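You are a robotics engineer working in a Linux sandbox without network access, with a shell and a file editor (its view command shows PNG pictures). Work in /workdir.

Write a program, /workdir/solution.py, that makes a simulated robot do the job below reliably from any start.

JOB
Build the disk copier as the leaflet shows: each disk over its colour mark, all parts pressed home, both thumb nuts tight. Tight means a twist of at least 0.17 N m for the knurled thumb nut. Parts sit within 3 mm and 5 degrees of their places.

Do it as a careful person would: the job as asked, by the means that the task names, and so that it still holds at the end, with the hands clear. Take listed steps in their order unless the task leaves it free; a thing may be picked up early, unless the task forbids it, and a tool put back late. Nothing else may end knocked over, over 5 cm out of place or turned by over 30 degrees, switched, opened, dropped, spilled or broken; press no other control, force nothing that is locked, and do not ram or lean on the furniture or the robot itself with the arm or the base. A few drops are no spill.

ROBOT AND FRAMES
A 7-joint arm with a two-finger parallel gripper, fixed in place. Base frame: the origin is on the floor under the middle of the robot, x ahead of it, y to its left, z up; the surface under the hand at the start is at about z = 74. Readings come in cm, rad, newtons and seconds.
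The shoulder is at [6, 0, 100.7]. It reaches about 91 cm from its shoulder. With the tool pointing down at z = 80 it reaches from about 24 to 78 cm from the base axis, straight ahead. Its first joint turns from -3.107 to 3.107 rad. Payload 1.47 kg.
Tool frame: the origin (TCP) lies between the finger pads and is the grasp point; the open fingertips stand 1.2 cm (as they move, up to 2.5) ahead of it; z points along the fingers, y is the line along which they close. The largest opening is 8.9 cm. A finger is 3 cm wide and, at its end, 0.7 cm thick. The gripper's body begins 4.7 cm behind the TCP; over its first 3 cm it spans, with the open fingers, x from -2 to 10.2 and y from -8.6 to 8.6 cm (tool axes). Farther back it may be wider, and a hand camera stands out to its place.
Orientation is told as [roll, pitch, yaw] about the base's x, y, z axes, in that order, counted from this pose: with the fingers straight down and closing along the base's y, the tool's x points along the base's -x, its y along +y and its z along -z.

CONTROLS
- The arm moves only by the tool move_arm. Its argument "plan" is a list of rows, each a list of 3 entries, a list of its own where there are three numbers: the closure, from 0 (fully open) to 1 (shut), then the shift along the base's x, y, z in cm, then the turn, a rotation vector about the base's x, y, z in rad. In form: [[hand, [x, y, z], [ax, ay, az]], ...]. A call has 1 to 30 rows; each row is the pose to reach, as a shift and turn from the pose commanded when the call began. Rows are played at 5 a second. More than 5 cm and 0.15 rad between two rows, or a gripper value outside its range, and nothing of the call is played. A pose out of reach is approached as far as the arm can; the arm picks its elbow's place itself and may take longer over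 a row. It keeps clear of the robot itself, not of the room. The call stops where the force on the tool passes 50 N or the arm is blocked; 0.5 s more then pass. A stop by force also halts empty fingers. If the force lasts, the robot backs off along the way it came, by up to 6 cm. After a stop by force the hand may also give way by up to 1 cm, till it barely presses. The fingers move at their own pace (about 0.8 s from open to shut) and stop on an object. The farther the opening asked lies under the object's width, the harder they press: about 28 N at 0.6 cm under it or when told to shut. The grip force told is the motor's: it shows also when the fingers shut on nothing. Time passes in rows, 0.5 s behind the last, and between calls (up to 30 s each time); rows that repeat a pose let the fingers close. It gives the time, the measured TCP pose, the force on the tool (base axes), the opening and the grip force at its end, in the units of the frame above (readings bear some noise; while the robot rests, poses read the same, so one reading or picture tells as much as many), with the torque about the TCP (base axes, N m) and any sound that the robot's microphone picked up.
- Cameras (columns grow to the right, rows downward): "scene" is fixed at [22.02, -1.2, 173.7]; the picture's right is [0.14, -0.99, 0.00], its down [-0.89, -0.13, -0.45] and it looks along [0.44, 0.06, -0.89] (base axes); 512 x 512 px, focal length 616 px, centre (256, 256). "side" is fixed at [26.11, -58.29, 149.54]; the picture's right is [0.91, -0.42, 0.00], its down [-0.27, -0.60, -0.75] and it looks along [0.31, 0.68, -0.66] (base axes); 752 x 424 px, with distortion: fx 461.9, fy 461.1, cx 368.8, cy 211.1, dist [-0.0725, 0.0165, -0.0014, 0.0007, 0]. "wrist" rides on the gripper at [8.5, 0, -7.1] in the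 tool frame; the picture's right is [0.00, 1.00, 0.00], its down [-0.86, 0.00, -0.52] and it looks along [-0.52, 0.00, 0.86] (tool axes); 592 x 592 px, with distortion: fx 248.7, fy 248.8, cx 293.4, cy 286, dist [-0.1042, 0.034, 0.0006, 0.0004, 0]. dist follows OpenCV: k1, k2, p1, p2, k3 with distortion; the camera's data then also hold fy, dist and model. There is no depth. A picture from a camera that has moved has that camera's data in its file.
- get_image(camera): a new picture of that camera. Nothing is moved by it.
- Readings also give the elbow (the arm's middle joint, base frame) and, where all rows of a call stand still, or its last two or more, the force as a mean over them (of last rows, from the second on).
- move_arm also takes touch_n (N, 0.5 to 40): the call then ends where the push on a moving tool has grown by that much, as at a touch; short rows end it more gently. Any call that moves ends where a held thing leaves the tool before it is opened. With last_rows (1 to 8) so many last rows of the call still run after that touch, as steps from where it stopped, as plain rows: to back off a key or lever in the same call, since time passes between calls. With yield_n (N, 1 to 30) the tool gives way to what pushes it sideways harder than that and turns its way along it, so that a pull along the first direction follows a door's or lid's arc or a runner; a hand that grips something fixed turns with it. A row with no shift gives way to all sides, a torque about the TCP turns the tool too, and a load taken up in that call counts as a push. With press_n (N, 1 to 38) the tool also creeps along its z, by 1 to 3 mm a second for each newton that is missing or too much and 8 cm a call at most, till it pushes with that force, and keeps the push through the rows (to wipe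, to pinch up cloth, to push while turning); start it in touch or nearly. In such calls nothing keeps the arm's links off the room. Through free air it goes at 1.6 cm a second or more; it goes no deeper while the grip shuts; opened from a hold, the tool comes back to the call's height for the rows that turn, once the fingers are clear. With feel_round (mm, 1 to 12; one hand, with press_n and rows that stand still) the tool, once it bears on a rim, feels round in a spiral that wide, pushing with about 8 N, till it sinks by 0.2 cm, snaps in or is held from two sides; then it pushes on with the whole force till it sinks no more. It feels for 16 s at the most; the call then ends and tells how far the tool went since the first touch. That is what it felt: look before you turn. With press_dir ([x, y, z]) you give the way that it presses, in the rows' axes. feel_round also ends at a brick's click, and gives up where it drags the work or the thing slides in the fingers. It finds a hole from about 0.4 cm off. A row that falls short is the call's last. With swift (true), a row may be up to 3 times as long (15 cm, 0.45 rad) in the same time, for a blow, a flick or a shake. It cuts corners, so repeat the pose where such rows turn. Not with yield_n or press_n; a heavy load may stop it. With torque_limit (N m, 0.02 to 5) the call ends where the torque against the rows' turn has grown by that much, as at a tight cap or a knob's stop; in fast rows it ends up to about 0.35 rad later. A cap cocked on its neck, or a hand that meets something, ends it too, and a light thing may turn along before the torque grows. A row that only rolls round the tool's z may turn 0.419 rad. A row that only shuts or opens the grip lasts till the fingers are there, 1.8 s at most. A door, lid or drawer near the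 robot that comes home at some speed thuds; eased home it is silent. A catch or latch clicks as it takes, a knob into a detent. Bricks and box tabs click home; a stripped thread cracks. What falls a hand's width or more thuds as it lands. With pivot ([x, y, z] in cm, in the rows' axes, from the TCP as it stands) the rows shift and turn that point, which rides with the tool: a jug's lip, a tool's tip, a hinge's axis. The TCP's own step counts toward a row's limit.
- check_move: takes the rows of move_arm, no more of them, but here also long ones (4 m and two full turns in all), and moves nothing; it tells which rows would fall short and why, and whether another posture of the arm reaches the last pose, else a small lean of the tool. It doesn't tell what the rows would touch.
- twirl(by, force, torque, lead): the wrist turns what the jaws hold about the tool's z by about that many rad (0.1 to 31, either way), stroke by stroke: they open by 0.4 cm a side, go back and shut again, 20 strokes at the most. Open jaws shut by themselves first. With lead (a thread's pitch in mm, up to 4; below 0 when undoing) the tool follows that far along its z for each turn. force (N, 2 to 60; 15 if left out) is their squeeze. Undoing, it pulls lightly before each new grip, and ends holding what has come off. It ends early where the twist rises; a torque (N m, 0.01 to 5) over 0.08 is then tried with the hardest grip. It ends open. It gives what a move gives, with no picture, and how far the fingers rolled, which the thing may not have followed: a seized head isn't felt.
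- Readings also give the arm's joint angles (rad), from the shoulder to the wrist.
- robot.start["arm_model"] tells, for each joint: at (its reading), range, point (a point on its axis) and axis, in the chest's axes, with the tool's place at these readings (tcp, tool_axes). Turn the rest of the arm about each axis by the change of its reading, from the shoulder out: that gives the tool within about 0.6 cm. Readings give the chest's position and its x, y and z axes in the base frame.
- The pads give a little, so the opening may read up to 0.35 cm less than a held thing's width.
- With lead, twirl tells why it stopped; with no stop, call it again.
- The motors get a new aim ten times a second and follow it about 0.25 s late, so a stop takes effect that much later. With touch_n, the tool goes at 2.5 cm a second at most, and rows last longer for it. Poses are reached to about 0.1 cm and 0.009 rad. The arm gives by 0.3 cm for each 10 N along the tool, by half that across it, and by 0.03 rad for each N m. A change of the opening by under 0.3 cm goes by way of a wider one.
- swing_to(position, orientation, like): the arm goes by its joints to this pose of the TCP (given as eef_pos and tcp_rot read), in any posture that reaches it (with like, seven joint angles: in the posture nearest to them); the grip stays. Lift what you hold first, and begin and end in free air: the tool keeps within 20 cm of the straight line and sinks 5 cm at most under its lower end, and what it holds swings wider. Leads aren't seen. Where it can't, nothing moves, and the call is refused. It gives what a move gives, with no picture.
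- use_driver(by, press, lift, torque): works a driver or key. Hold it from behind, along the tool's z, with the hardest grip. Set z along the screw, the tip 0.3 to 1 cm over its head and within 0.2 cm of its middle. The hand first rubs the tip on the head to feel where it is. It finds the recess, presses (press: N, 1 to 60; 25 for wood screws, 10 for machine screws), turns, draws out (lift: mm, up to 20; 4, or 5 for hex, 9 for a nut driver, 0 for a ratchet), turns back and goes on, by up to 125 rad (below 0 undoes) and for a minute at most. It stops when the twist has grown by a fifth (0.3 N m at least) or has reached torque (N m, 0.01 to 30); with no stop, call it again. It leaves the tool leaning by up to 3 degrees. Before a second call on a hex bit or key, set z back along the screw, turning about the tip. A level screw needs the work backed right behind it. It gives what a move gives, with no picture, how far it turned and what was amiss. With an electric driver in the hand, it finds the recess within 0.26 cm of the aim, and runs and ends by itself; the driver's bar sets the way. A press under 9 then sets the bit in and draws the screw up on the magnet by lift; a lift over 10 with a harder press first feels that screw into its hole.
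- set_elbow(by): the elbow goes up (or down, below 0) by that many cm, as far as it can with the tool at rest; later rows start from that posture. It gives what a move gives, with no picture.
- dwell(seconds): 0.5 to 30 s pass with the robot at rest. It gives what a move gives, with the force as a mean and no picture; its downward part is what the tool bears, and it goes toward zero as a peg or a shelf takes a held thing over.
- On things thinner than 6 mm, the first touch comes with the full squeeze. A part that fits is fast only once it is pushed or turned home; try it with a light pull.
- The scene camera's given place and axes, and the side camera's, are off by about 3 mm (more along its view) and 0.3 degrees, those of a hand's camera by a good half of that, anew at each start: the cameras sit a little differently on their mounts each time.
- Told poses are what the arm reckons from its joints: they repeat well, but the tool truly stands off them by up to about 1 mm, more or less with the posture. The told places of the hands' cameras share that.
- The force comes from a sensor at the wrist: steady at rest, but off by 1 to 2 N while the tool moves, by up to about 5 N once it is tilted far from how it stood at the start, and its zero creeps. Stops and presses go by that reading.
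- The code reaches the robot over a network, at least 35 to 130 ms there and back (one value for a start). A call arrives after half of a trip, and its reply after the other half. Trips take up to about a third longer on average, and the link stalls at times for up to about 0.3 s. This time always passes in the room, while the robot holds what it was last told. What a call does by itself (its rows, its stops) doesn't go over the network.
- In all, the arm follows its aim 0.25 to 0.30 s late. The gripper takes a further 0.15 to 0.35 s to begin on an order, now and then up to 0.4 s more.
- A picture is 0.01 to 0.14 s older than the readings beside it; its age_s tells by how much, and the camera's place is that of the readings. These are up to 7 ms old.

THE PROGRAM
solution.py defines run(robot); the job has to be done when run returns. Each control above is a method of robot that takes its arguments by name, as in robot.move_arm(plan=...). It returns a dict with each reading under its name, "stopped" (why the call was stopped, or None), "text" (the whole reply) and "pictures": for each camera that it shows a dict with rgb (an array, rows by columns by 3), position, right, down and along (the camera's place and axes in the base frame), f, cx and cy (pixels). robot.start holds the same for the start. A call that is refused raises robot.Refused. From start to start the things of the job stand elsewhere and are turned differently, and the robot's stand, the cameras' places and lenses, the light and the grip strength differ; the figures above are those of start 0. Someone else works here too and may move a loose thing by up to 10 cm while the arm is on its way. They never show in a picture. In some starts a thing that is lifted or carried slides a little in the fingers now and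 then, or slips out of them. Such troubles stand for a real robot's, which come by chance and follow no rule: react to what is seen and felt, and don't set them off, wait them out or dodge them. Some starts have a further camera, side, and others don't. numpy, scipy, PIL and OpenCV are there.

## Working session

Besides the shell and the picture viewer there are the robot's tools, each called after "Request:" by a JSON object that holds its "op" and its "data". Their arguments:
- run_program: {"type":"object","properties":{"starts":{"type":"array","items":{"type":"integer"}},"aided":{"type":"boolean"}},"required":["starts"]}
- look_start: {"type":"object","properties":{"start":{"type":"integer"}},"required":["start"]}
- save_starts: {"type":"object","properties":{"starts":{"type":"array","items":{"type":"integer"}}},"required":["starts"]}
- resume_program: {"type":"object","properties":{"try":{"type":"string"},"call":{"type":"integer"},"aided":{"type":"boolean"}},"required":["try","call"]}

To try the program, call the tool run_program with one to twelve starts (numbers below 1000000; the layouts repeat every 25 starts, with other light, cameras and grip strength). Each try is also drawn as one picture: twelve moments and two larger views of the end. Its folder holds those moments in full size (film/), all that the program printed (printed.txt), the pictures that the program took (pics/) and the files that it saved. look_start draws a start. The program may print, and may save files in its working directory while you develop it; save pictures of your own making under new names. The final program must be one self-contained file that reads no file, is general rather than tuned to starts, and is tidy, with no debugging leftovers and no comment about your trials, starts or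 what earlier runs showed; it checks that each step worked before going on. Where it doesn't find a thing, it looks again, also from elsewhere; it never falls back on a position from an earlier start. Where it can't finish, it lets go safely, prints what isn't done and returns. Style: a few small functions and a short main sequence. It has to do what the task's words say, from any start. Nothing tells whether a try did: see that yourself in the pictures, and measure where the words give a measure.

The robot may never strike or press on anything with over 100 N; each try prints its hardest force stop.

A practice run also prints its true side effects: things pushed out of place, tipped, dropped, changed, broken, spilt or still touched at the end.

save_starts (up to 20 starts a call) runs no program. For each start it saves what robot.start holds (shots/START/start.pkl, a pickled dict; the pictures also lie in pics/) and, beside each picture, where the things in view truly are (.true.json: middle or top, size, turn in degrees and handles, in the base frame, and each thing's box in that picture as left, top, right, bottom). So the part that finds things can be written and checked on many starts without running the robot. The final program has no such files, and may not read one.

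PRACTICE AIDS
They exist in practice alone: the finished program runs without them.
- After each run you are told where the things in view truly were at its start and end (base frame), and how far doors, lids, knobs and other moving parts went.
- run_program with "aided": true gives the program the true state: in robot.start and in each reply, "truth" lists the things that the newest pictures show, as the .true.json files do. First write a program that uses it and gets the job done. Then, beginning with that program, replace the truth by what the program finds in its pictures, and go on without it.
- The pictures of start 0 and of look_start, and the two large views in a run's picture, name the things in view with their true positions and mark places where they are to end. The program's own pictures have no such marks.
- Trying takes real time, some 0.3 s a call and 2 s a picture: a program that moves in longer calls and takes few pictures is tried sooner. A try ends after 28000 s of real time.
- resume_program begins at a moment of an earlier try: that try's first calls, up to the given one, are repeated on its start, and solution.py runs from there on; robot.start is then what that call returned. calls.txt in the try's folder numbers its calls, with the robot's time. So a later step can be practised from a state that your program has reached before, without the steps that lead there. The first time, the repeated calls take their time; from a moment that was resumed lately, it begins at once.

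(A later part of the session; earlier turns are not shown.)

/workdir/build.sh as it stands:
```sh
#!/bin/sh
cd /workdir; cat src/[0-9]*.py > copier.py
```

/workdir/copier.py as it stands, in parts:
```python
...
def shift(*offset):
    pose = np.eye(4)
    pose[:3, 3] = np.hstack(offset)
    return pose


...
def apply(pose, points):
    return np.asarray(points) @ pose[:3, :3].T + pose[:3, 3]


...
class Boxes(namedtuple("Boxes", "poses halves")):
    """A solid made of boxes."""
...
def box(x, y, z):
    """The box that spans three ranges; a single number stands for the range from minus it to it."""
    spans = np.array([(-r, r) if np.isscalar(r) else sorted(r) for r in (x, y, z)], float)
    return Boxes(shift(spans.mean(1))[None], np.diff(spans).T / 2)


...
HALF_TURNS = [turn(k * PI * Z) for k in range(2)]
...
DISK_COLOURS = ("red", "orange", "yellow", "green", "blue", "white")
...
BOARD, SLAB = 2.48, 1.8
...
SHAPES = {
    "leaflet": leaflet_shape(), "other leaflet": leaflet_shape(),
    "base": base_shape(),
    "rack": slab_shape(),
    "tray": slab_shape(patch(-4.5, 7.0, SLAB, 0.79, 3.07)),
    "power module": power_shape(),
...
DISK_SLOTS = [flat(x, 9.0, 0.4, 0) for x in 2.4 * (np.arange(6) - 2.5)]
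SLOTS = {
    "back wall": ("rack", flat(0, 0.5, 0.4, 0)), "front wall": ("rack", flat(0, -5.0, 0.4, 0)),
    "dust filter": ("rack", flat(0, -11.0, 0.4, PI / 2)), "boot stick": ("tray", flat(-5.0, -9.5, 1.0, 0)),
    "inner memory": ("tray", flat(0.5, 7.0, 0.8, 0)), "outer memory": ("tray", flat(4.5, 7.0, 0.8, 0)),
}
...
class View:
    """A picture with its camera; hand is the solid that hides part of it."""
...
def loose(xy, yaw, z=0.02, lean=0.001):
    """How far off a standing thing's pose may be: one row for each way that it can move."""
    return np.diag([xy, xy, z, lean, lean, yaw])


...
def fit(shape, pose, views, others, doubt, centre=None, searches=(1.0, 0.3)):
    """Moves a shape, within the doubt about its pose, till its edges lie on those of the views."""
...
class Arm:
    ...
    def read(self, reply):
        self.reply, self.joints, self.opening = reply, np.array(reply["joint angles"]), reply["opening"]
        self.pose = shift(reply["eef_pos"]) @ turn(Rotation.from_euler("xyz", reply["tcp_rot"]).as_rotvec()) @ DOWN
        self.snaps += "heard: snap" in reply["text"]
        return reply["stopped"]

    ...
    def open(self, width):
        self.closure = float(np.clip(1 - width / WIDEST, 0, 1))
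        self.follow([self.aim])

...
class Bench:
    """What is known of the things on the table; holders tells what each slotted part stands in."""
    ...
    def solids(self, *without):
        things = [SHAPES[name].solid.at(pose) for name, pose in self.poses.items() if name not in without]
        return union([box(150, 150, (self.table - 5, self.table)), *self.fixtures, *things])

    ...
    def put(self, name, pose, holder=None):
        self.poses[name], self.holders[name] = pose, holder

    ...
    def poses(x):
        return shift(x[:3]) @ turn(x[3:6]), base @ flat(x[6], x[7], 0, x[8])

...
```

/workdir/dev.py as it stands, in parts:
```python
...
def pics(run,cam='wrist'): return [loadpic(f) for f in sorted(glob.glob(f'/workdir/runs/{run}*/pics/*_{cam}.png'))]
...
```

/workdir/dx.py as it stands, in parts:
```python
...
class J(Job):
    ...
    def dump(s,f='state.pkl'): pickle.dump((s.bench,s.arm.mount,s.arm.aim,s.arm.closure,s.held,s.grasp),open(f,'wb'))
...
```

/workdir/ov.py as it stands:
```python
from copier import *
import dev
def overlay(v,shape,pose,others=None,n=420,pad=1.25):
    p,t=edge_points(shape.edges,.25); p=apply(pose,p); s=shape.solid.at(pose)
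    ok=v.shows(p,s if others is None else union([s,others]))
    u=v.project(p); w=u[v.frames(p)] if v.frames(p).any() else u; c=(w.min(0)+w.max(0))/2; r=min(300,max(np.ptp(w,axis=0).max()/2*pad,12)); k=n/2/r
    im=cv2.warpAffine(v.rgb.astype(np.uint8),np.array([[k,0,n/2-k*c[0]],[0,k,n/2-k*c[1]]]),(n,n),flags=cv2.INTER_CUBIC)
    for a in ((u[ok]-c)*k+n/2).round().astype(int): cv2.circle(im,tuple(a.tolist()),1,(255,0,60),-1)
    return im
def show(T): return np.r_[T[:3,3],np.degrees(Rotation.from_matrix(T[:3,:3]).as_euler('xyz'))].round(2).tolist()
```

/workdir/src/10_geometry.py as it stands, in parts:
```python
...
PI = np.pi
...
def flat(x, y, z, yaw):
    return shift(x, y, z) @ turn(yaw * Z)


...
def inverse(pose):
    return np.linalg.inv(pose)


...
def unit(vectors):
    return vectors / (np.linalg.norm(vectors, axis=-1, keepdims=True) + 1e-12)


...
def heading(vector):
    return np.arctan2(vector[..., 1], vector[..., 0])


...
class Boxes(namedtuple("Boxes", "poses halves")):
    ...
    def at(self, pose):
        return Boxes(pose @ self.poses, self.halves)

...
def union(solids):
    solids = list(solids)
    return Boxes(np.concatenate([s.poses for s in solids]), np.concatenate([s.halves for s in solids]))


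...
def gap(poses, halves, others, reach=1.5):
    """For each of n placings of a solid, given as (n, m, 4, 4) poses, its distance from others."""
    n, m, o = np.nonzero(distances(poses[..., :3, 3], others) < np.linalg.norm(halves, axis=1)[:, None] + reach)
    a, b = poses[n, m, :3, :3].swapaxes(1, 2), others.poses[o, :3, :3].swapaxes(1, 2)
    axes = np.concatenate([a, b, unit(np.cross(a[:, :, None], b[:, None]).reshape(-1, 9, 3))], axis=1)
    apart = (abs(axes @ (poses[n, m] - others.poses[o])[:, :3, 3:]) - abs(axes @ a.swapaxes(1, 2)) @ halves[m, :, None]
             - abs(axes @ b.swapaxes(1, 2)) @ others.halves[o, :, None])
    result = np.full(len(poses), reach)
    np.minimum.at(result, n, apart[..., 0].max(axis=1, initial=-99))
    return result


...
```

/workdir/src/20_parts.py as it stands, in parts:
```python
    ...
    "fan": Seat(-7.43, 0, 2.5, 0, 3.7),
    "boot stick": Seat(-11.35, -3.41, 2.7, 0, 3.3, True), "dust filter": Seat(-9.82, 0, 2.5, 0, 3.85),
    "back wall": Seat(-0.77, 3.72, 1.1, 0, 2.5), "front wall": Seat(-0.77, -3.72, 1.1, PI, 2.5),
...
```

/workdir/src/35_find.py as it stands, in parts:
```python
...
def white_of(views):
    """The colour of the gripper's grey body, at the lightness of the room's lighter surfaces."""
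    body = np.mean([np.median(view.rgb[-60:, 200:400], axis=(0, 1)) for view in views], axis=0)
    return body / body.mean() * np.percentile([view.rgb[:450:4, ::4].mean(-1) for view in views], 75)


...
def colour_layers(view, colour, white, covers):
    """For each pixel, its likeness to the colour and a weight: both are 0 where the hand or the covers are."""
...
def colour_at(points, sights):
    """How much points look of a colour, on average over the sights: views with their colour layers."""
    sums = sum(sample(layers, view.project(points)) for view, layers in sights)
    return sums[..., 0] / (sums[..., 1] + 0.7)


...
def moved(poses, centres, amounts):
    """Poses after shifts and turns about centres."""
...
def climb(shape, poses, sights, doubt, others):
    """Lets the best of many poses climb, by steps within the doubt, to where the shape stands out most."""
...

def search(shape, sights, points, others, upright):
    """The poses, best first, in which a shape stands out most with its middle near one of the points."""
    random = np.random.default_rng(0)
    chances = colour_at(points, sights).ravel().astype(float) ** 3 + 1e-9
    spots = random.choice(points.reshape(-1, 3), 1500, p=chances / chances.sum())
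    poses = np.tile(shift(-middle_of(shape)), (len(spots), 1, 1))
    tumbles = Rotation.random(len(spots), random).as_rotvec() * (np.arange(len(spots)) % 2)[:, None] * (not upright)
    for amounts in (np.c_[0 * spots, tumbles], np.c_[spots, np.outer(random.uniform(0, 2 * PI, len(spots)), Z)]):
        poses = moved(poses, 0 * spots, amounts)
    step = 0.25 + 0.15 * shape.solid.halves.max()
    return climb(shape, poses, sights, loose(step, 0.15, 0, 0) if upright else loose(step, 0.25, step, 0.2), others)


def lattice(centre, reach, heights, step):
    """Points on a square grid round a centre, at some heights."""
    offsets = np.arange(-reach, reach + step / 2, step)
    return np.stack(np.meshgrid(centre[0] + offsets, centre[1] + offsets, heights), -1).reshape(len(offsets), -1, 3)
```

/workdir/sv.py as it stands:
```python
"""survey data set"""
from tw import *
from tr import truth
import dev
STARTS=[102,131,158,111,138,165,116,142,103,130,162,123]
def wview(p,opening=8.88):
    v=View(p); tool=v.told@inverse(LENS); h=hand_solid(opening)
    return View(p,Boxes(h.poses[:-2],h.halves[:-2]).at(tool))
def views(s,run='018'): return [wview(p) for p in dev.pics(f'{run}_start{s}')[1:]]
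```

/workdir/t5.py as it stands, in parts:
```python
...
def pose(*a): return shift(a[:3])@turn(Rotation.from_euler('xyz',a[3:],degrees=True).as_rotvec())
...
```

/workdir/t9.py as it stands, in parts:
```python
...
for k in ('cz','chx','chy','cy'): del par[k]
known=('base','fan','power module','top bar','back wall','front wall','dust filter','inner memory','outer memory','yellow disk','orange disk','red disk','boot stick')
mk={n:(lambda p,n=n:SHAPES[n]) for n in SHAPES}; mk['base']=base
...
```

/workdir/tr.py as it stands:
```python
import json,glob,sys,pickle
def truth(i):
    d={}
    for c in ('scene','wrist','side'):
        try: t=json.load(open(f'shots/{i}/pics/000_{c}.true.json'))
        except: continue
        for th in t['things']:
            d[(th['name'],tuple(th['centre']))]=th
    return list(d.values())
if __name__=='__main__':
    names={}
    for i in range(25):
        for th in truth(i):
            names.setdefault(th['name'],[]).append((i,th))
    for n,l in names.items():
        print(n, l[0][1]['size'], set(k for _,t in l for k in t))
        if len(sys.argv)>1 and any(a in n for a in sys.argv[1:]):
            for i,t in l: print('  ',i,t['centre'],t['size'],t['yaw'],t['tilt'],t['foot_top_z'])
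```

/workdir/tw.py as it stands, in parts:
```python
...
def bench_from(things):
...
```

```bash
cd /workdir && python - <<'E'
p='/workdir/src/10_geometry.py'; s=open(p).read()
s=s.replace('unit(np.cross(a[:, :, None], b[:, None]).reshape(-1, 9, 3))]','unit(np.cross(a[:, :, None], b[:, None]).reshape(-1, 9, 3) + 1e-6 * a[:, :1])]')
open(p,'w').write(s)
p='/workdir/src/35_find.py'; s=open(p).read()
s=s.replace('def search(shape, sights, points, others, upright):','def search(shape, sights, points, others, upright, yaws=(-PI, PI)):')
s=s.replace('random.uniform(0, 2 * PI, len(spots))','random.uniform(*yaws, len(spots))')
open(p,'w').write(s)
E
./build.sh; cat > t24.py <<'E'
from sv import *
import time,sys
from ov import show,overlay
out=[]
for s in [int(a) for a in sys.argv[1:]] or STARTS:
    V=views(s); w=white_of(V); T=bench_from(truth(s%25)); b=Bench(74.)
    sv=View(dev.pics(f'018_start{s}','scene')[-1]); c=sv.eye+sv.pose[:3,2]*(74-sv.eye[2])/sv.pose[2,2]
    print(s)
    F=flat(*(T.poses['rack']+T.poses['tray'])[:3,3]/2,heading((T.poses['tray']-T.poses['rack'])[:3,3]))
    for n,z in (('tray',0),('rack',0),('base',0),('top bar',1.2)):
        t=time.time(); sh=SHAPES[n]; S=[(v,colour_layers(v,sh.colour,w,[])) for v in V]; bar=[]
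        for k in range(4):
            P,m=search(sh,S,lattice(c,50,[74+z+sh.solid.poses[0,2,3]],1.0),union([b.solids(),*bar]),True)
            ms=[fit(sh,P[0]@f,V,b.solids(),loose(.6,.04)) for f in HALF_TURNS]; M=max(ms,key=lambda m:m.share)
            k=min(('rack','tray') if n in('rack','tray') else (n,),key=lambda k:np.linalg.norm((T.poses[k]-P[0])[:3,3]))
            print('  ',n,k,show(inverse(T.poses[k])@M.pose),m[:1].round(2),[round(m.share,2) for m in ms],M.count,round(time.time()-t,1))
            if M.share>.3: b.poses[n]=M.pose; break
            bar.append(sh.solid.at(P[0]))
    sh=SHAPES['leaflet']; S=[(v,colour_layers(v,sh.colour,w,[])) for v in V]; y=heading(F[:3,0])
    for k in range(3):
        P,m=search(sh,S,lattice(F[:3,3],75,[87],1.5),b.solids(),True,(y-.3,y+.3)); b.fixtures.append(sh.solid.at(P[0]))
        print('   leaf',show(inverse(F)@P[0]),m[:3].round(2))
E
python t24.py
```

```text
102
   tray tray [0.04, -0.19, -0.03, -0.04, -0.01, 0.19] [0.83] [0.58, 0.6] 1250 1.4
   rack rack [0.12, -0.01, -0.04, 0.01, -0.02, -179.89] [0.53] [0.64, 0.64] 1700 1.3
   base base [35.46, -24.23, -6.73, -0.0, -0.0, 74.15] [0.34] [0.36, 0.36] 133 3.8
   top bar top bar [-0.08, -0.33, 0.0, 0.0, -0.0, -0.07] [0.72] [0.8, 0.8] 1770 1.4
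   leaf [0.69, 16.79, 0.11, 0.0, 0.0, -3.1] [0.6  0.58 0.58]
   leaf [1.05, 16.32, 0.11, 0.0, 0.0, -2.82] [0.55 0.47 0.44]
   leaf [1.31, 17.01, 0.11, 0.0, 0.0, -2.94] [0.54 0.49 0.47]
131
   tray tray [0.22, -0.22, -0.01, 0.01, -0.02, -0.24] [0.79] [0.45, 0.39] 1190 1.2
   rack rack [0.29, 0.2, -0.02, 0.0, 0.01, 0.2] [0.53] [0.47, 0.46] 1621 1.4
   base base [-8.57, -55.32, -6.73, 0.0, 0.0, 88.6] [0.38] [0.0, 0.0] 0 3.8
   base base [-7.92, 5.0, -6.73, -0.0, -0.0, -113.13] [0.17] [0.24, 0.24] 335 7.8
   base base [10.48, -52.9, -6.73, 0.0, 0.0, 82.86] [0.22] [0.0, 0.0] 0 11.1
   base base [7.48, 6.52, -6.73, -0.0, -0.0, -79.1] [0.13] [0.26, 0.26] 320 14.8
   top bar top bar [-0.04, -0.18, -0.02, -0.0, 0.01, 0.41] [0.67] [0.51, 0.52] 1744 1.3
   leaf [-0.45, 16.72, 0.11, 0.0, 0.0, -1.51] [0.65 0.65 0.65]
   leaf [-0.47, 17.01, 0.11, 0.0, 0.0, -1.83] [0.62 0.61 0.58]
   leaf [-0.33, 16.37, 0.11, 0.0, 0.0, -1.02] [0.62 0.6  0.59]
158
   tray tray [-0.21, 0.47, -0.03, 0.0, -0.0, 0.11] [0.8] [0.69, 0.76] 843 1.1
   rack rack [-0.45, -7.4, -0.04, 0.03, -0.02, 179.84] [0.59] [0.49, 0.49] 1535 1.3
   base base [25.84, 0.31, -6.73, -0.0, -0.0, 84.28] [0.27] [0.31, 0.31] 190 3.9
   top bar top bar [-0.31, 0.33, -0.0, -0.01, 0.0, -179.67] [0.77] [0.73, 0.73] 1557 1.3
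   leaf [-5.04, 20.62, 0.11, 0.0, 0.0, 6.8] [0.63 0.63 0.62]
   leaf [-4.98, 20.41, 0.11, 0.0, 0.0, 6.78] [0.62 0.62 0.61]
   leaf [-4.66, 20.26, 0.11, 0.0, 0.0, 6.76] [0.62 0.61 0.59]
111
   tray tray [0.18, -0.26, 0.01, -0.0, 0.01, -0.37] [0.79] [0.72, 0.8] 1247 1.3
   rack rack [0.25, -0.03, -0.01, 0.0, -0.0, 179.69] [0.54] [0.69, 0.69] 1608 1.4
   base base [35.99, -2.57, -6.73, -0.0, -0.0, 96.11] [0.26] [0.27, 0.27] 142 4.2
   base base [-22.11, 1.81, -6.72, 0.0, 0.0, -104.61] [0.19] [0.3, 0.3] 383 8.6
   top bar top bar [1.25, -20.81, -0.0, -0.0, -0.01, -79.74] [0.54] [0.38, 0.36] 1934 1.6
   leaf [-0.12, 18.87, 0.11, 0.0, 0.0, -2.65] [0.71 0.71 0.71]
   leaf [-0.37, 19.22, 0.11, 0.0, 0.0, -3.08] [0.69 0.69 0.68]
   leaf [-0.14, 18.53, 0.11, 0.0, 0.0, -2.58] [0.68 0.67 0.45]
138
   tray tray [0.08, 0.25, -0.01, 0.02, -0.01, -0.03] [0.78] [0.81, 0.71] 1241 1.3
   rack rack [-0.11, -7.52, -0.03, -0.0, 0.01, 0.01] [0.52] [0.46, 0.46] 1774 1.4
   base base [47.4, 19.34, -6.72, 0.0, -0.0, -57.66] [0.34] [0.38, 0.38] 144 4.0
   top bar top bar [-0.04, 0.26, 0.01, 0.01, 0.0, 0.09] [0.7] [0.78, 0.78] 1757 1.5
   leaf [-1.71, 17.89, 0.11, 0.0, 0.0, -0.02] [0.59 0.58 0.58]
   leaf [-1.94, 17.61, 0.11, 0.0, 0.0, -0.09] [0.57 0.56 0.52]
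   leaf [-1.48, 17.29, 0.11, 0.0, 0.0, -0.32] [0.54 0.53 0.53]
165
   tray tray [0.11, -0.13, -0.0, -0.01, 0.0, -0.02] [0.81] [0.86, 0.76] 905 1.3
   rack rack [0.16, -7.84, 0.01, -0.01, 0.0, 179.9] [0.57] [0.48, 0.48] 1657 1.3
   base base [37.87, 3.1, -6.73, 0.0, 0.0, 89.11] [0.32] [0.0, 0.0] 0 3.7
   base base [-56.74, -55.28, -6.72, 0.0, 0.0, -100.32] [0.19] [0.12, 0.12] 55 8.1
   base base [-21.65, 6.64, -6.73, 0.0, 0.0, 96.32] [0.16] [0.33, 0.33] 317 12.4
   top bar top bar [-3.02, -19.35, -0.01, -0.01, -0.0, -94.82] [0.58] [0.39, 0.36] 1581 1.7
   leaf [-0.21, 16.63, 0.11, 0.0, 0.0, -0.83] [0.64 0.63 0.63]
   leaf [-0.0, 16.44, 0.11, 0.0, 0.0, -0.67] [0.6  0.59 0.58]
   leaf [-0.14, 16.09, 0.11, 0.0, 0.0, -1.01] [0.6  0.59 0.58]
116
   tray tray [-0.13, -0.15, -0.02, -0.02, -0.01, 0.18] [0.79] [0.72, 0.82] 1259 1.3
   rack rack [-0.06, -0.09, -0.01, 0.01, -0.0, -0.25] [0.54] [0.7, 0.7] 1693 1.5
   base base [-38.9, -6.03, -6.73, -0.0, -0.0, -80.48] [0.28] [0.17, 0.17] 179 4.1
   base base [25.25, 10.9, -6.73, -0.0, 0.0, 100.17] [0.17] [0.36, 0.36] 314 8.0
   top bar top bar [-0.18, -0.19, -0.01, -0.01, 0.01, -179.95] [0.83] [0.74, 0.74] 1760 1.5
   leaf [3.41, 22.31, 0.11, 0.0, 0.0, -15.23] [0.71 0.71 0.71]
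   leaf [3.42, 22.12, 0.11, 0.0, 0.0, -15.19] [0.7  0.68 0.68]
   leaf [3.32, 22.54, 0.11, 0.0, 0.0, -15.11] [0.71 0.7  0.69]
142
   tray tray [0.1, -0.02, 0.02, 0.0, 0.0, 0.07] [0.79] [0.75, 0.8] 1212 1.3
   rack rack [0.01, 0.08, 0.02, -0.01, 0.0, 0.39] [0.56] [0.71, 0.71] 1624 1.5
   base base [-1.82, 43.97, -6.72, -0.0, -0.0, 9.1] [0.31] [0.37, 0.37] 169 5.0
   top bar top bar [0.0, -0.01, 0.01, -0.01, 0.01, 179.89] [0.74] [0.76, 0.76] 1801 1.6
   leaf [-2.51, 19.01, 0.11, 0.0, 0.0, 7.36] [0.62 0.62 0.62]
   leaf [-2.48, 18.72, 0.11, 0.0, 0.0, 7.68] [0.6  0.59 0.56]
   leaf [-2.47, 19.14, 0.11, 0.0, 0.0, 7.31] [0.59 0.55 0.53]
103
   tray tray [0.17, 0.0, 0.02, 0.01, 0.0, 0.31] [0.81] [0.81, 0.71] 978 1.6
   rack rack [0.08, 0.07, 0.01, -0.0, 0.0, -0.32] [0.54] [0.72, 0.72] 1559 1.6
   base base [-40.64, 11.62, -6.72, -0.0, -0.01, 97.18] [0.32] [0.39, 0.39] 142 5.8
   top bar top bar [0.08, -0.08, -0.0, 0.0, -0.0, 0.38] [0.71] [0.67, 0.67] 1680 1.7
   leaf [-0.76, 16.93, 0.11, 0.0, 0.0, -0.58] [0.57 0.57 0.57]
   leaf [-0.93, 17.21, 0.11, 0.0, 0.0, -0.23] [0.56 0.56 0.53]
   leaf [-1.17, 16.79, 0.11, 0.0, 0.0, -0.77] [0.52 0.45 0.42]
130
   tray tray [0.18, -0.06, -0.02, 0.01, -0.01, 0.24] [0.82] [0.62, 0.55] 1359 1.5
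   rack rack [0.23, -0.69, -0.02, 0.01, -0.0, 179.68] [0.55] [0.56, 0.56] 1710 1.7
   base base [-24.66, -48.25, -6.72, 0.0, 0.0, -14.22] [0.38] [0.4, 0.4] 134 4.7
   top bar top bar [0.21, -0.07, -0.03, 0.0, 0.0, 179.58] [0.66] [0.55, 0.55] 1869 1.8
   leaf [-0.38, 17.15, 0.11, 0.0, 0.0, -1.38] [0.65 0.65 0.65]
   leaf [-0.43, 17.57, 0.11, 0.0, 0.0, -1.11] [0.64 0.63 0.62]
   leaf [-0.16, 16.88, 0.11, 0.0, 0.0, -1.06] [0.62 0.62 0.61]
162
   tray tray [0.19, -0.22, -0.04, -0.03, -0.02, 0.14] [0.82] [0.77, 0.67] 1207 2.1
   rack rack [0.14, -7.93, -0.02, 0.02, -0.0, 179.2] [0.57] [0.48, 0.48] 1684 2.5
   base base [-3.01, -36.06, -6.72, 0.0, 0.0, -6.78] [0.33] [0.34, 0.34] 178 4.4
   top bar top bar [0.2, -0.2, -0.02, -0.0, 0.0, 179.52] [0.71] [0.77, 0.77] 1767 2.4
   leaf [1.79, 17.56, 0.11, 0.0, 0.0, -4.62] [0.7 0.7 0.7]
   leaf [1.76, 17.43, 0.11, 0.0, 0.0, -4.52] [0.67 0.64 0.63]
   leaf [1.99, 17.85, 0.11, 0.0, 0.0, -4.76] [0.67 0.66 0.63]
123
   tray tray [-0.12, -0.1, -0.01, -0.03, -0.0, 0.01] [0.82] [0.43, 0.37] 1224 2.8
   rack rack [0.01, -7.75, -0.0, -0.01, 0.01, -0.56] [0.51] [0.33, 0.33] 1719 1.9
   base base [-22.69, -50.24, -6.72, -0.0, -0.0, 166.17] [0.38] [0.27, 0.27] 147 5.9
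   base base [-5.27, 15.9, -6.72, 0.0, -0.01, 173.95] [0.15] [0.42, 0.42] 371 11.2
   top bar top bar [-0.09, -0.09, -0.0, 0.0, 0.01, 0.62] [0.69] [0.7, 0.7] 1743 2.4
   leaf [0.6, 16.9, 0.11, 0.0, 0.0, 0.53] [0.59 0.59 0.59]
   leaf [0.34, 17.3, 0.11, 0.0, 0.0, 0.43] [0.56 0.53 0.53]
   leaf [-69.92, 10.12, 0.11, 0.0, 0.0, 1.83] [0.45 0.45 0.45]
```

```bash
cd /workdir && python - <<'E'
p='/workdir/src/35_find.py'; s=open(p).read()
a=s.index('def search(')
s=s[:a]+'''def search(shape, sights, points, others, floor=None, yaws=(-PI, PI)):
    """The poses, best first, in which a shape stands out most near one of the points; upright on a floor, if given."""
    random = np.random.default_rng(0)
    chances = colour_at(points, sights).ravel().astype(float) ** 3 + 1e-9
    spots = random.choice(points.reshape(-1, 3), 1500, p=chances / chances.sum())
    poses = np.tile(shift(-shape.solid.poses[0, :3, 3]), (len(spots), 1, 1))
    step = 0.25 + 0.15 * shape.solid.halves.max()
    if floor is None:
        poses[::2] = moved(poses[::2], 0 * spots[::2], np.c_[0 * spots[::2], Rotation.random(750, random).as_rotvec()])
    poses = moved(poses, 0 * spots, np.c_[spots, np.outer(random.uniform(*yaws, len(spots)), Z)])
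    if floor is None:
        return climb(shape, poses, sights, loose(step, 0.25, step, 0.2), others)
    poses[:, 2, 3] = floor
    return climb(shape, poses, sights, loose(step, 0.15, 0, 0), others)


def lattice(centre, reach, heights, step):
    """Points on a square grid round a centre, at some heights."""
    offsets = np.arange(-reach, reach + step / 2, step)
    return np.stack(np.meshgrid(centre[0] + offsets, centre[1] + offsets, heights), -1).reshape(len(offsets), -1, 3)


def top_points(shape):
    """Points along the middle of a shape's top."""
    corners = shape.solid.corners()
    top = corners[corners[:, 2] > corners[:, 2].max() - 0.01]
    return top.mean(0) + np.outer(np.linspace(-0.3, 0.3, 5), np.ptp(top, axis=0) * (np.ptp(top, axis=0) == np.ptp(top, axis=0).max()))
'''
open(p,'w').write(s)
E
./build.sh; cat > t24.py <<'E'
from sv import *
import time,sys,pickle
from ov import show,overlay
out=[]
def tall(b):
    so=b.solids(); k=so.corners()[:,2].reshape(-1,8).max(1)>b.table+2.1
    return [Boxes(so.poses[k],so.halves[k])]
for s in [int(a) for a in sys.argv[1:]] or STARTS:
    V=views(s); w=white_of(V); T=bench_from(truth(s%25)); b=Bench(74.)
    sv=View(dev.pics(f'018_start{s}','scene')[-1]); c=sv.eye+sv.pose[:3,2]*(74-sv.eye[2])/sv.pose[2,2]
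    print(s)
    F=flat(*(T.poses['rack']+T.poses['tray'])[:3,3]/2,heading((T.poses['tray']-T.poses['rack'])[:3,3]))
    def sights(colour): return [(v,colour_layers(v,colour,w,tall(b))) for v in V]
    t=time.time()
    def rep(n,P,m):
        M=fit(SHAPES[n],P,V,b.solids(n),loose(.6,.04)); b.poses[n]=M.pose
        print('  ',n,show(inverse(T.poses[n])@M.pose),np.round(m,2),round(M.share,2),M.count,round(time.time()-t,1))
    S=sights('beige'); L=lattice(c,55,[75.8],1.)
    P,m=search(SHAPES['tray'],S,L,b.solids(),74.); Sp=sights('purple')
    ev=[colour_at(apply(P[0]@f@SLOTS['boot stick'][1],top_points(SHAPES['boot stick']))[None],Sp).mean() for f in HALF_TURNS]
    rep('tray',P[0]@HALF_TURNS[np.argmax(ev)],[m[0],*ev])
    front=SHAPES['rack']._replace(solid=box(7.34,9.5,(0,SLAB)))
    P,m=search(front,S,L,b.solids(),74.); cand=[P[0]@f@shift(0,3.95,0) for f in HALF_TURNS]
    tops=np.array([apply(sl,top_points(SHAPES['red disk'])) for sl in DISK_SLOTS])
    SS=[sights(c) for c in DISK_COLOURS]
    tab=[np.array([colour_at(apply(p,tops),S).mean(1) for S in SS]) for p in cand]
    asg=[optimize.linear_sum_assignment(-x) for x in tab]; ev=[x[a].mean() for x,a in zip(tab,asg)]
    rep('rack',cand[np.argmax(ev)],[m[0],*ev]); x=np.array([colour_at(apply(b.poses['rack'],tops),S).mean(1) for S in SS]); a=optimize.linear_sum_assignment(-x); print('   ',a[1],x[a].round(2),np.sort(x,axis=0)[-2].round(2))
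    for n,(h,sl) in SLOTS.items(): b.put(n,b.poses[h]@sl,h)
    for cc,k in zip(DISK_COLOURS,a[1]): b.put(cc+' disk',b.poses['rack']@DISK_SLOTS[k],'rack')
    mid=(b.poses['rack']+b.poses['tray'])[:3,3]/2
    P,m=search(SHAPES['base'],sights('dark'),lattice(mid,30,[76.4],1.),b.solids(),74.)
    ms=[fit(SHAPES['base'],P[0]@f,V,b.solids(),loose(.6,.04)) for f in HALF_TURNS]
    rep('base',max(ms,key=lambda m:m.share).pose,[m[0],*[q.share for q in ms]])
    P,m=search(SHAPES['top bar'],sights('dark'),lattice(mid,30,[75.8],1.),b.solids(),75.2); rep('top bar',P[0],m[:1])
    sh=SHAPES['leaflet']; y=heading(F[:3,0])
    for k in range(3):
        P,m=search(sh,sights('paper'),lattice(F[:3,3],75,[87],1.5),b.solids(),74.,(y-.3,y+.3)); b.fixtures.append(sh.solid.at(P[0]))
        print('   leaf',show(inverse(F)@P[0])[:2],show(inverse(F)@P[0])[5],m[:1].round(2),end='')
    print(round(time.time()-t,1)); pickle.dump(b,open(f'v/b{s}.pkl','wb'))
E
python t24.py
```

```text
102
   tray [0.03, -0.19, -0.03, -0.04, -0.01, 0.22] [0.83 0.   0.79] 0.6 1250 1.9
   rack [0.12, -0.01, -0.04, -0.01, 0.02, 0.1] [0.73 0.14 0.63] 0.64 1703 4.1
    [3 0 5 2 4 1] [0.76 0.61 0.77 0.79 0.77 0.53] [0.14 0.   0.   0.25 0.   0.01]
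   base [0.13, -0.14, -0.03, -0.01, 0.01, 0.37] [0.55 0.65 0.52] 0.66 2882 10.1
   top bar [-0.08, -0.33, 0.0, 0.0, -0.0, -0.07] [0.72] 0.8 1760 11.5
   leaf [0.7, 16.76] -3.04 [0.59]   leaf [-69.74, 14.04] -2.43 [0.47]   leaf [58.74, 16.05] -0.11 [0.44]14.9
131
   tray [0.21, -0.31, -0.01, -0.0, -0.02, -0.15] [0.79 0.78 0.  ] 0.46 1190 1.4
   rack [0.42, 0.2, -0.02, 0.0, 0.01, -0.02] [0.69 0.12 0.51] 0.47 1617 3.5
    [3 0 5 2 4 1] [0.67 0.48 0.58 0.63 0.59 0.49] [0.1  0.   0.   0.25 0.01 0.03]
   base [0.11, -0.01, -0.09, 0.0, 0.02, 0.31] [0.53 0.58 0.45] 0.6 2292 9.2
   top bar [0.17, -0.2, -0.02, 0.0, -0.0, -179.67] [0.68] 0.52 1714 10.8
   leaf [-0.28, 16.69] -0.82 [0.65]   leaf [59.69, 16.62] 0.79 [0.38]   leaf [-69.54, 11.9] -0.39 [0.4]14.0
158
   tray [-0.21, 0.47, -0.03, 0.0, -0.0, 0.11] [0.8  0.   0.49] 0.76 843 1.3
   rack [-0.46, 0.23, -0.04, 0.01, 0.01, 0.01] [0.69 0.1  0.72] 0.6 1198 3.2
    [3 0 5 2 4 1] [0.8  0.69 0.81 0.81 0.81 0.77] [0.14 0.   0.   0.2  0.   0.01]
   base [-0.33, -0.3, -0.09, -0.01, 0.1, 0.65] [0.57 0.5  0.6 ] 0.6 2924 9.5
   top bar [-0.31, 0.33, -0.0, 0.01, -0.0, 0.33] [0.77] 0.73 1557 11.0
   leaf [-5.09, 20.57] 6.61 [0.65]   leaf [-73.78, 5.82] 7.92 [0.47]   leaf [29.4, 24.98] 6.9 [0.29]14.2
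111
   tray [0.18, -0.26, 0.01, -0.0, 0.01, -0.37] [0.79 0.   0.79] 0.8 1247 1.3
   rack [0.25, -0.03, -0.01, -0.0, 0.0, -0.31] [0.71 0.16 0.75] 0.69 1608 3.3
    [3 0 5 2 4 1] [0.81 0.75 0.82 0.82 0.82 0.82] [0.21 0.   0.   0.1  0.   0.02]
   base [0.1, 0.29, 0.07, 0.04, 0.01, 0.21] [0.6  0.67 0.52] 0.67 3242 9.4
   top bar [0.3, -0.2, -0.01, -0.0, 0.02, 179.78] [0.71] 0.68 1637 11.0
   leaf [-0.1, 19.15] -2.43 [0.71]   leaf [59.42, 16.59] -1.31 [0.46]   leaf [-70.28, 16.67] -2.25 [0.48]14.0
138
   tray [0.07, 0.26, -0.01, 0.02, -0.01, -0.03] [0.78 0.79 0.  ] 0.81 1241 1.4
   rack [-0.1, 0.34, -0.03, 0.03, 0.02, -0.03] [0.68 0.16 0.68] 0.7 1601 3.3
    [3 0 5 2 4 1] [0.82 0.8  0.82 0.84 0.78 0.81] [0.23 0.   0.   0.1  0.   0.02]
   base [-0.2, -0.16, -0.01, -0.06, -0.03, 0.17] [0.58 0.78 0.57] 0.78 2622 9.1
   top bar [-0.04, 0.26, 0.01, -0.01, -0.0, -179.92] [0.73] 0.79 1708 10.8
   leaf [-1.73, 17.85] -0.39 [0.58]   leaf [-71.17, 11.55] 0.75 [0.49]   leaf [59.17, 19.27] 1.94 [0.42]14.2
165
   tray [0.11, -0.13, -0.0, -0.01, 0.0, -0.02] [0.81 0.   0.79] 0.86 905 1.4
   rack [0.17, 0.08, 0.01, -0.01, -0.0, -0.05] [0.7  0.13 0.76] 0.73 1483 3.4
    [3 0 5 2 4 1] [0.83 0.73 0.81 0.82 0.82 0.79] [0.2  0.   0.   0.18 0.   0.01]
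   base [0.05, 0.16, 0.07, -0.02, -0.03, -0.36] [0.62 0.73 0.51] 0.74 2692 9.0
   top bar [0.14, -0.05, 0.0, 0.0, -0.0, 0.29] [0.59] 0.68 1586 11.0
   leaf [-0.25, 16.63] -1.08 [0.65]   leaf [-70.11, 12.34] -0.58 [0.47]   leaf [39.6, 16.35] 2.11 [0.27]15.3
116
   tray [-0.13, -0.15, -0.02, -0.02, -0.01, 0.18] [0.79 0.   0.74] 0.82 1259 2.1
   rack [-0.06, -0.09, -0.01, 0.01, -0.0, -0.27] [0.75 0.11 0.83] 0.7 1692 4.3
    [3 0 5 2 4 1] [0.82 0.82 0.8  0.84 0.84 0.82] [0.23 0.   0.   0.13 0.   0.01]
   base [-0.11, -0.01, 0.03, -0.02, 0.04, 0.2] [0.63 0.55 0.74] 0.75 2829 10.8
   top bar [-0.18, -0.19, -0.01, -0.0, 0.01, -179.95] [0.83] 0.74 1760 12.8
   leaf [3.13, 22.75] -15.45 [0.71]   leaf [-63.71, 37.55] -17.22 [0.45]   leaf [61.64, 6.44] -17.66 [0.36]17.2
142
   tray [0.1, -0.02, 0.02, 0.0, 0.0, 0.07] [0.79 0.   0.69] 0.8 1212 1.4
   rack [0.01, 0.08, 0.02, -0.01, 0.0, 0.38] [0.71 0.15 0.82] 0.71 1624 3.8
    [3 0 5 2 4 1] [0.82 0.77 0.85 0.84 0.82 0.81] [0.2  0.   0.   0.1  0.   0.01]
   base [-0.06, 0.01, 0.1, 0.03, 0.0, 0.04] [0.56 0.55 0.77] 0.79 2503 10.9
   top bar [0.01, -0.01, 0.01, -0.01, 0.01, 179.9] [0.76] 0.76 1801 12.9
   leaf [-2.61, 19.06] 7.23 [0.62]   leaf [-71.64, 11.02] 3.37 [0.52]   leaf [56.88, 24.88] 4.15 [0.48]17.8
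103
   tray [0.17, -0.0, 0.02, 0.01, 0.0, 0.3] [0.81 0.79 0.  ] 0.81 978 2.1
   rack [0.08, 0.1, 0.01, -0.0, 0.0, -0.34] [0.71 0.12 0.77] 0.71 1557 4.6
    [3 0 5 2 4 1] [0.8  0.73 0.82 0.79 0.81 0.78] [0.2  0.   0.   0.11 0.   0.01]
   base [0.01, -0.16, 0.1, 0.0, 0.04, 0.08] [0.63 0.55 0.71] 0.73 2631 10.9
   top bar [0.08, -0.08, -0.0, -0.0, 0.0, -179.62] [0.71] 0.67 1679 12.5
   leaf [-1.01, 17.07] -1.13 [0.58]   leaf [-71.07, 11.91] -0.93 [0.45]   leaf [33.53, 16.48] 0.25 [0.29]16.2
130
   tray [0.19, -0.06, -0.01, 0.01, -0.0, 0.18] [0.82 0.8  0.  ] 0.62 1358 1.4
   rack [0.22, -0.68, -0.02, -0.01, 0.0, -0.33] [0.73 0.13 0.55] 0.56 1710 3.6
    [3 0 5 2 4 1] [0.74 0.5  0.73 0.76 0.79 0.63] [0.14 0.   0.   0.26 0.   0.01]
   base [0.23, 0.03, -0.04, -0.02, -0.02, 0.25] [0.54 0.62 0.46] 0.62 2512 11.2
   top bar [0.15, -0.08, -0.03, 0.0, 0.01, 179.6] [0.67] 0.55 1836 13.1
   leaf [-0.38, 17.19] -0.46 [0.65]   leaf [59.3, 17.72] -0.42 [0.49]   leaf [-70.54, 13.06] -0.94 [0.53]17.4
162
   tray [0.19, -0.22, -0.04, -0.03, -0.02, 0.15] [0.82 0.56 0.  ] 0.77 1209 2.3
   rack [0.24, -0.03, -0.04, 0.01, 0.01, -0.58] [0.72 0.11 0.54] 0.64 1687 4.3
    [3 0 5 2 4 1] [0.77 0.55 0.72 0.76 0.81 0.73] [0.14 0.   0.   0.23 0.   0.01]
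   base [0.1, -0.02, -0.03, -0.03, 0.02, -0.14] [0.62 0.57 0.75] 0.75 3084 12.9
   top bar [0.2, -0.2, -0.02, -0.0, 0.0, 179.52] [0.72] 0.77 1767 14.8
   leaf [2.04, 17.54] -4.99 [0.7]   leaf [60.04, 17.08] -1.44 [0.49]   leaf [-69.13, 15.29] -2.15 [0.46]19.2
123
   tray [-0.1, -0.1, -0.02, -0.02, -0.0, 0.05] [0.82 0.71 0.  ] 0.44 1224 1.9
   rack [0.01, 0.2, -0.01, 0.0, 0.01, -0.16] [0.68 0.16 0.27] 0.5 1592 4.4
    [3 0 5 2 4 1] [0.69 0.57 0.53 0.65 0.56 0.47] [0.17 0.   0.   0.3  0.05 0.01]
   base [-0.09, 0.17, -0.05, 0.01, 0.01, -0.51] [0.52 0.62 0.54] 0.62 2383 10.9
   top bar [-0.09, -0.09, -0.0, 0.0, 0.01, 0.62] [0.73] 0.71 1708 12.5
   leaf [0.39, 17.05] 0.64 [0.59]   leaf [59.03, 20.49] 4.59 [0.39]   leaf [-70.1, 10.33] 2.08 [0.47]15.9
```

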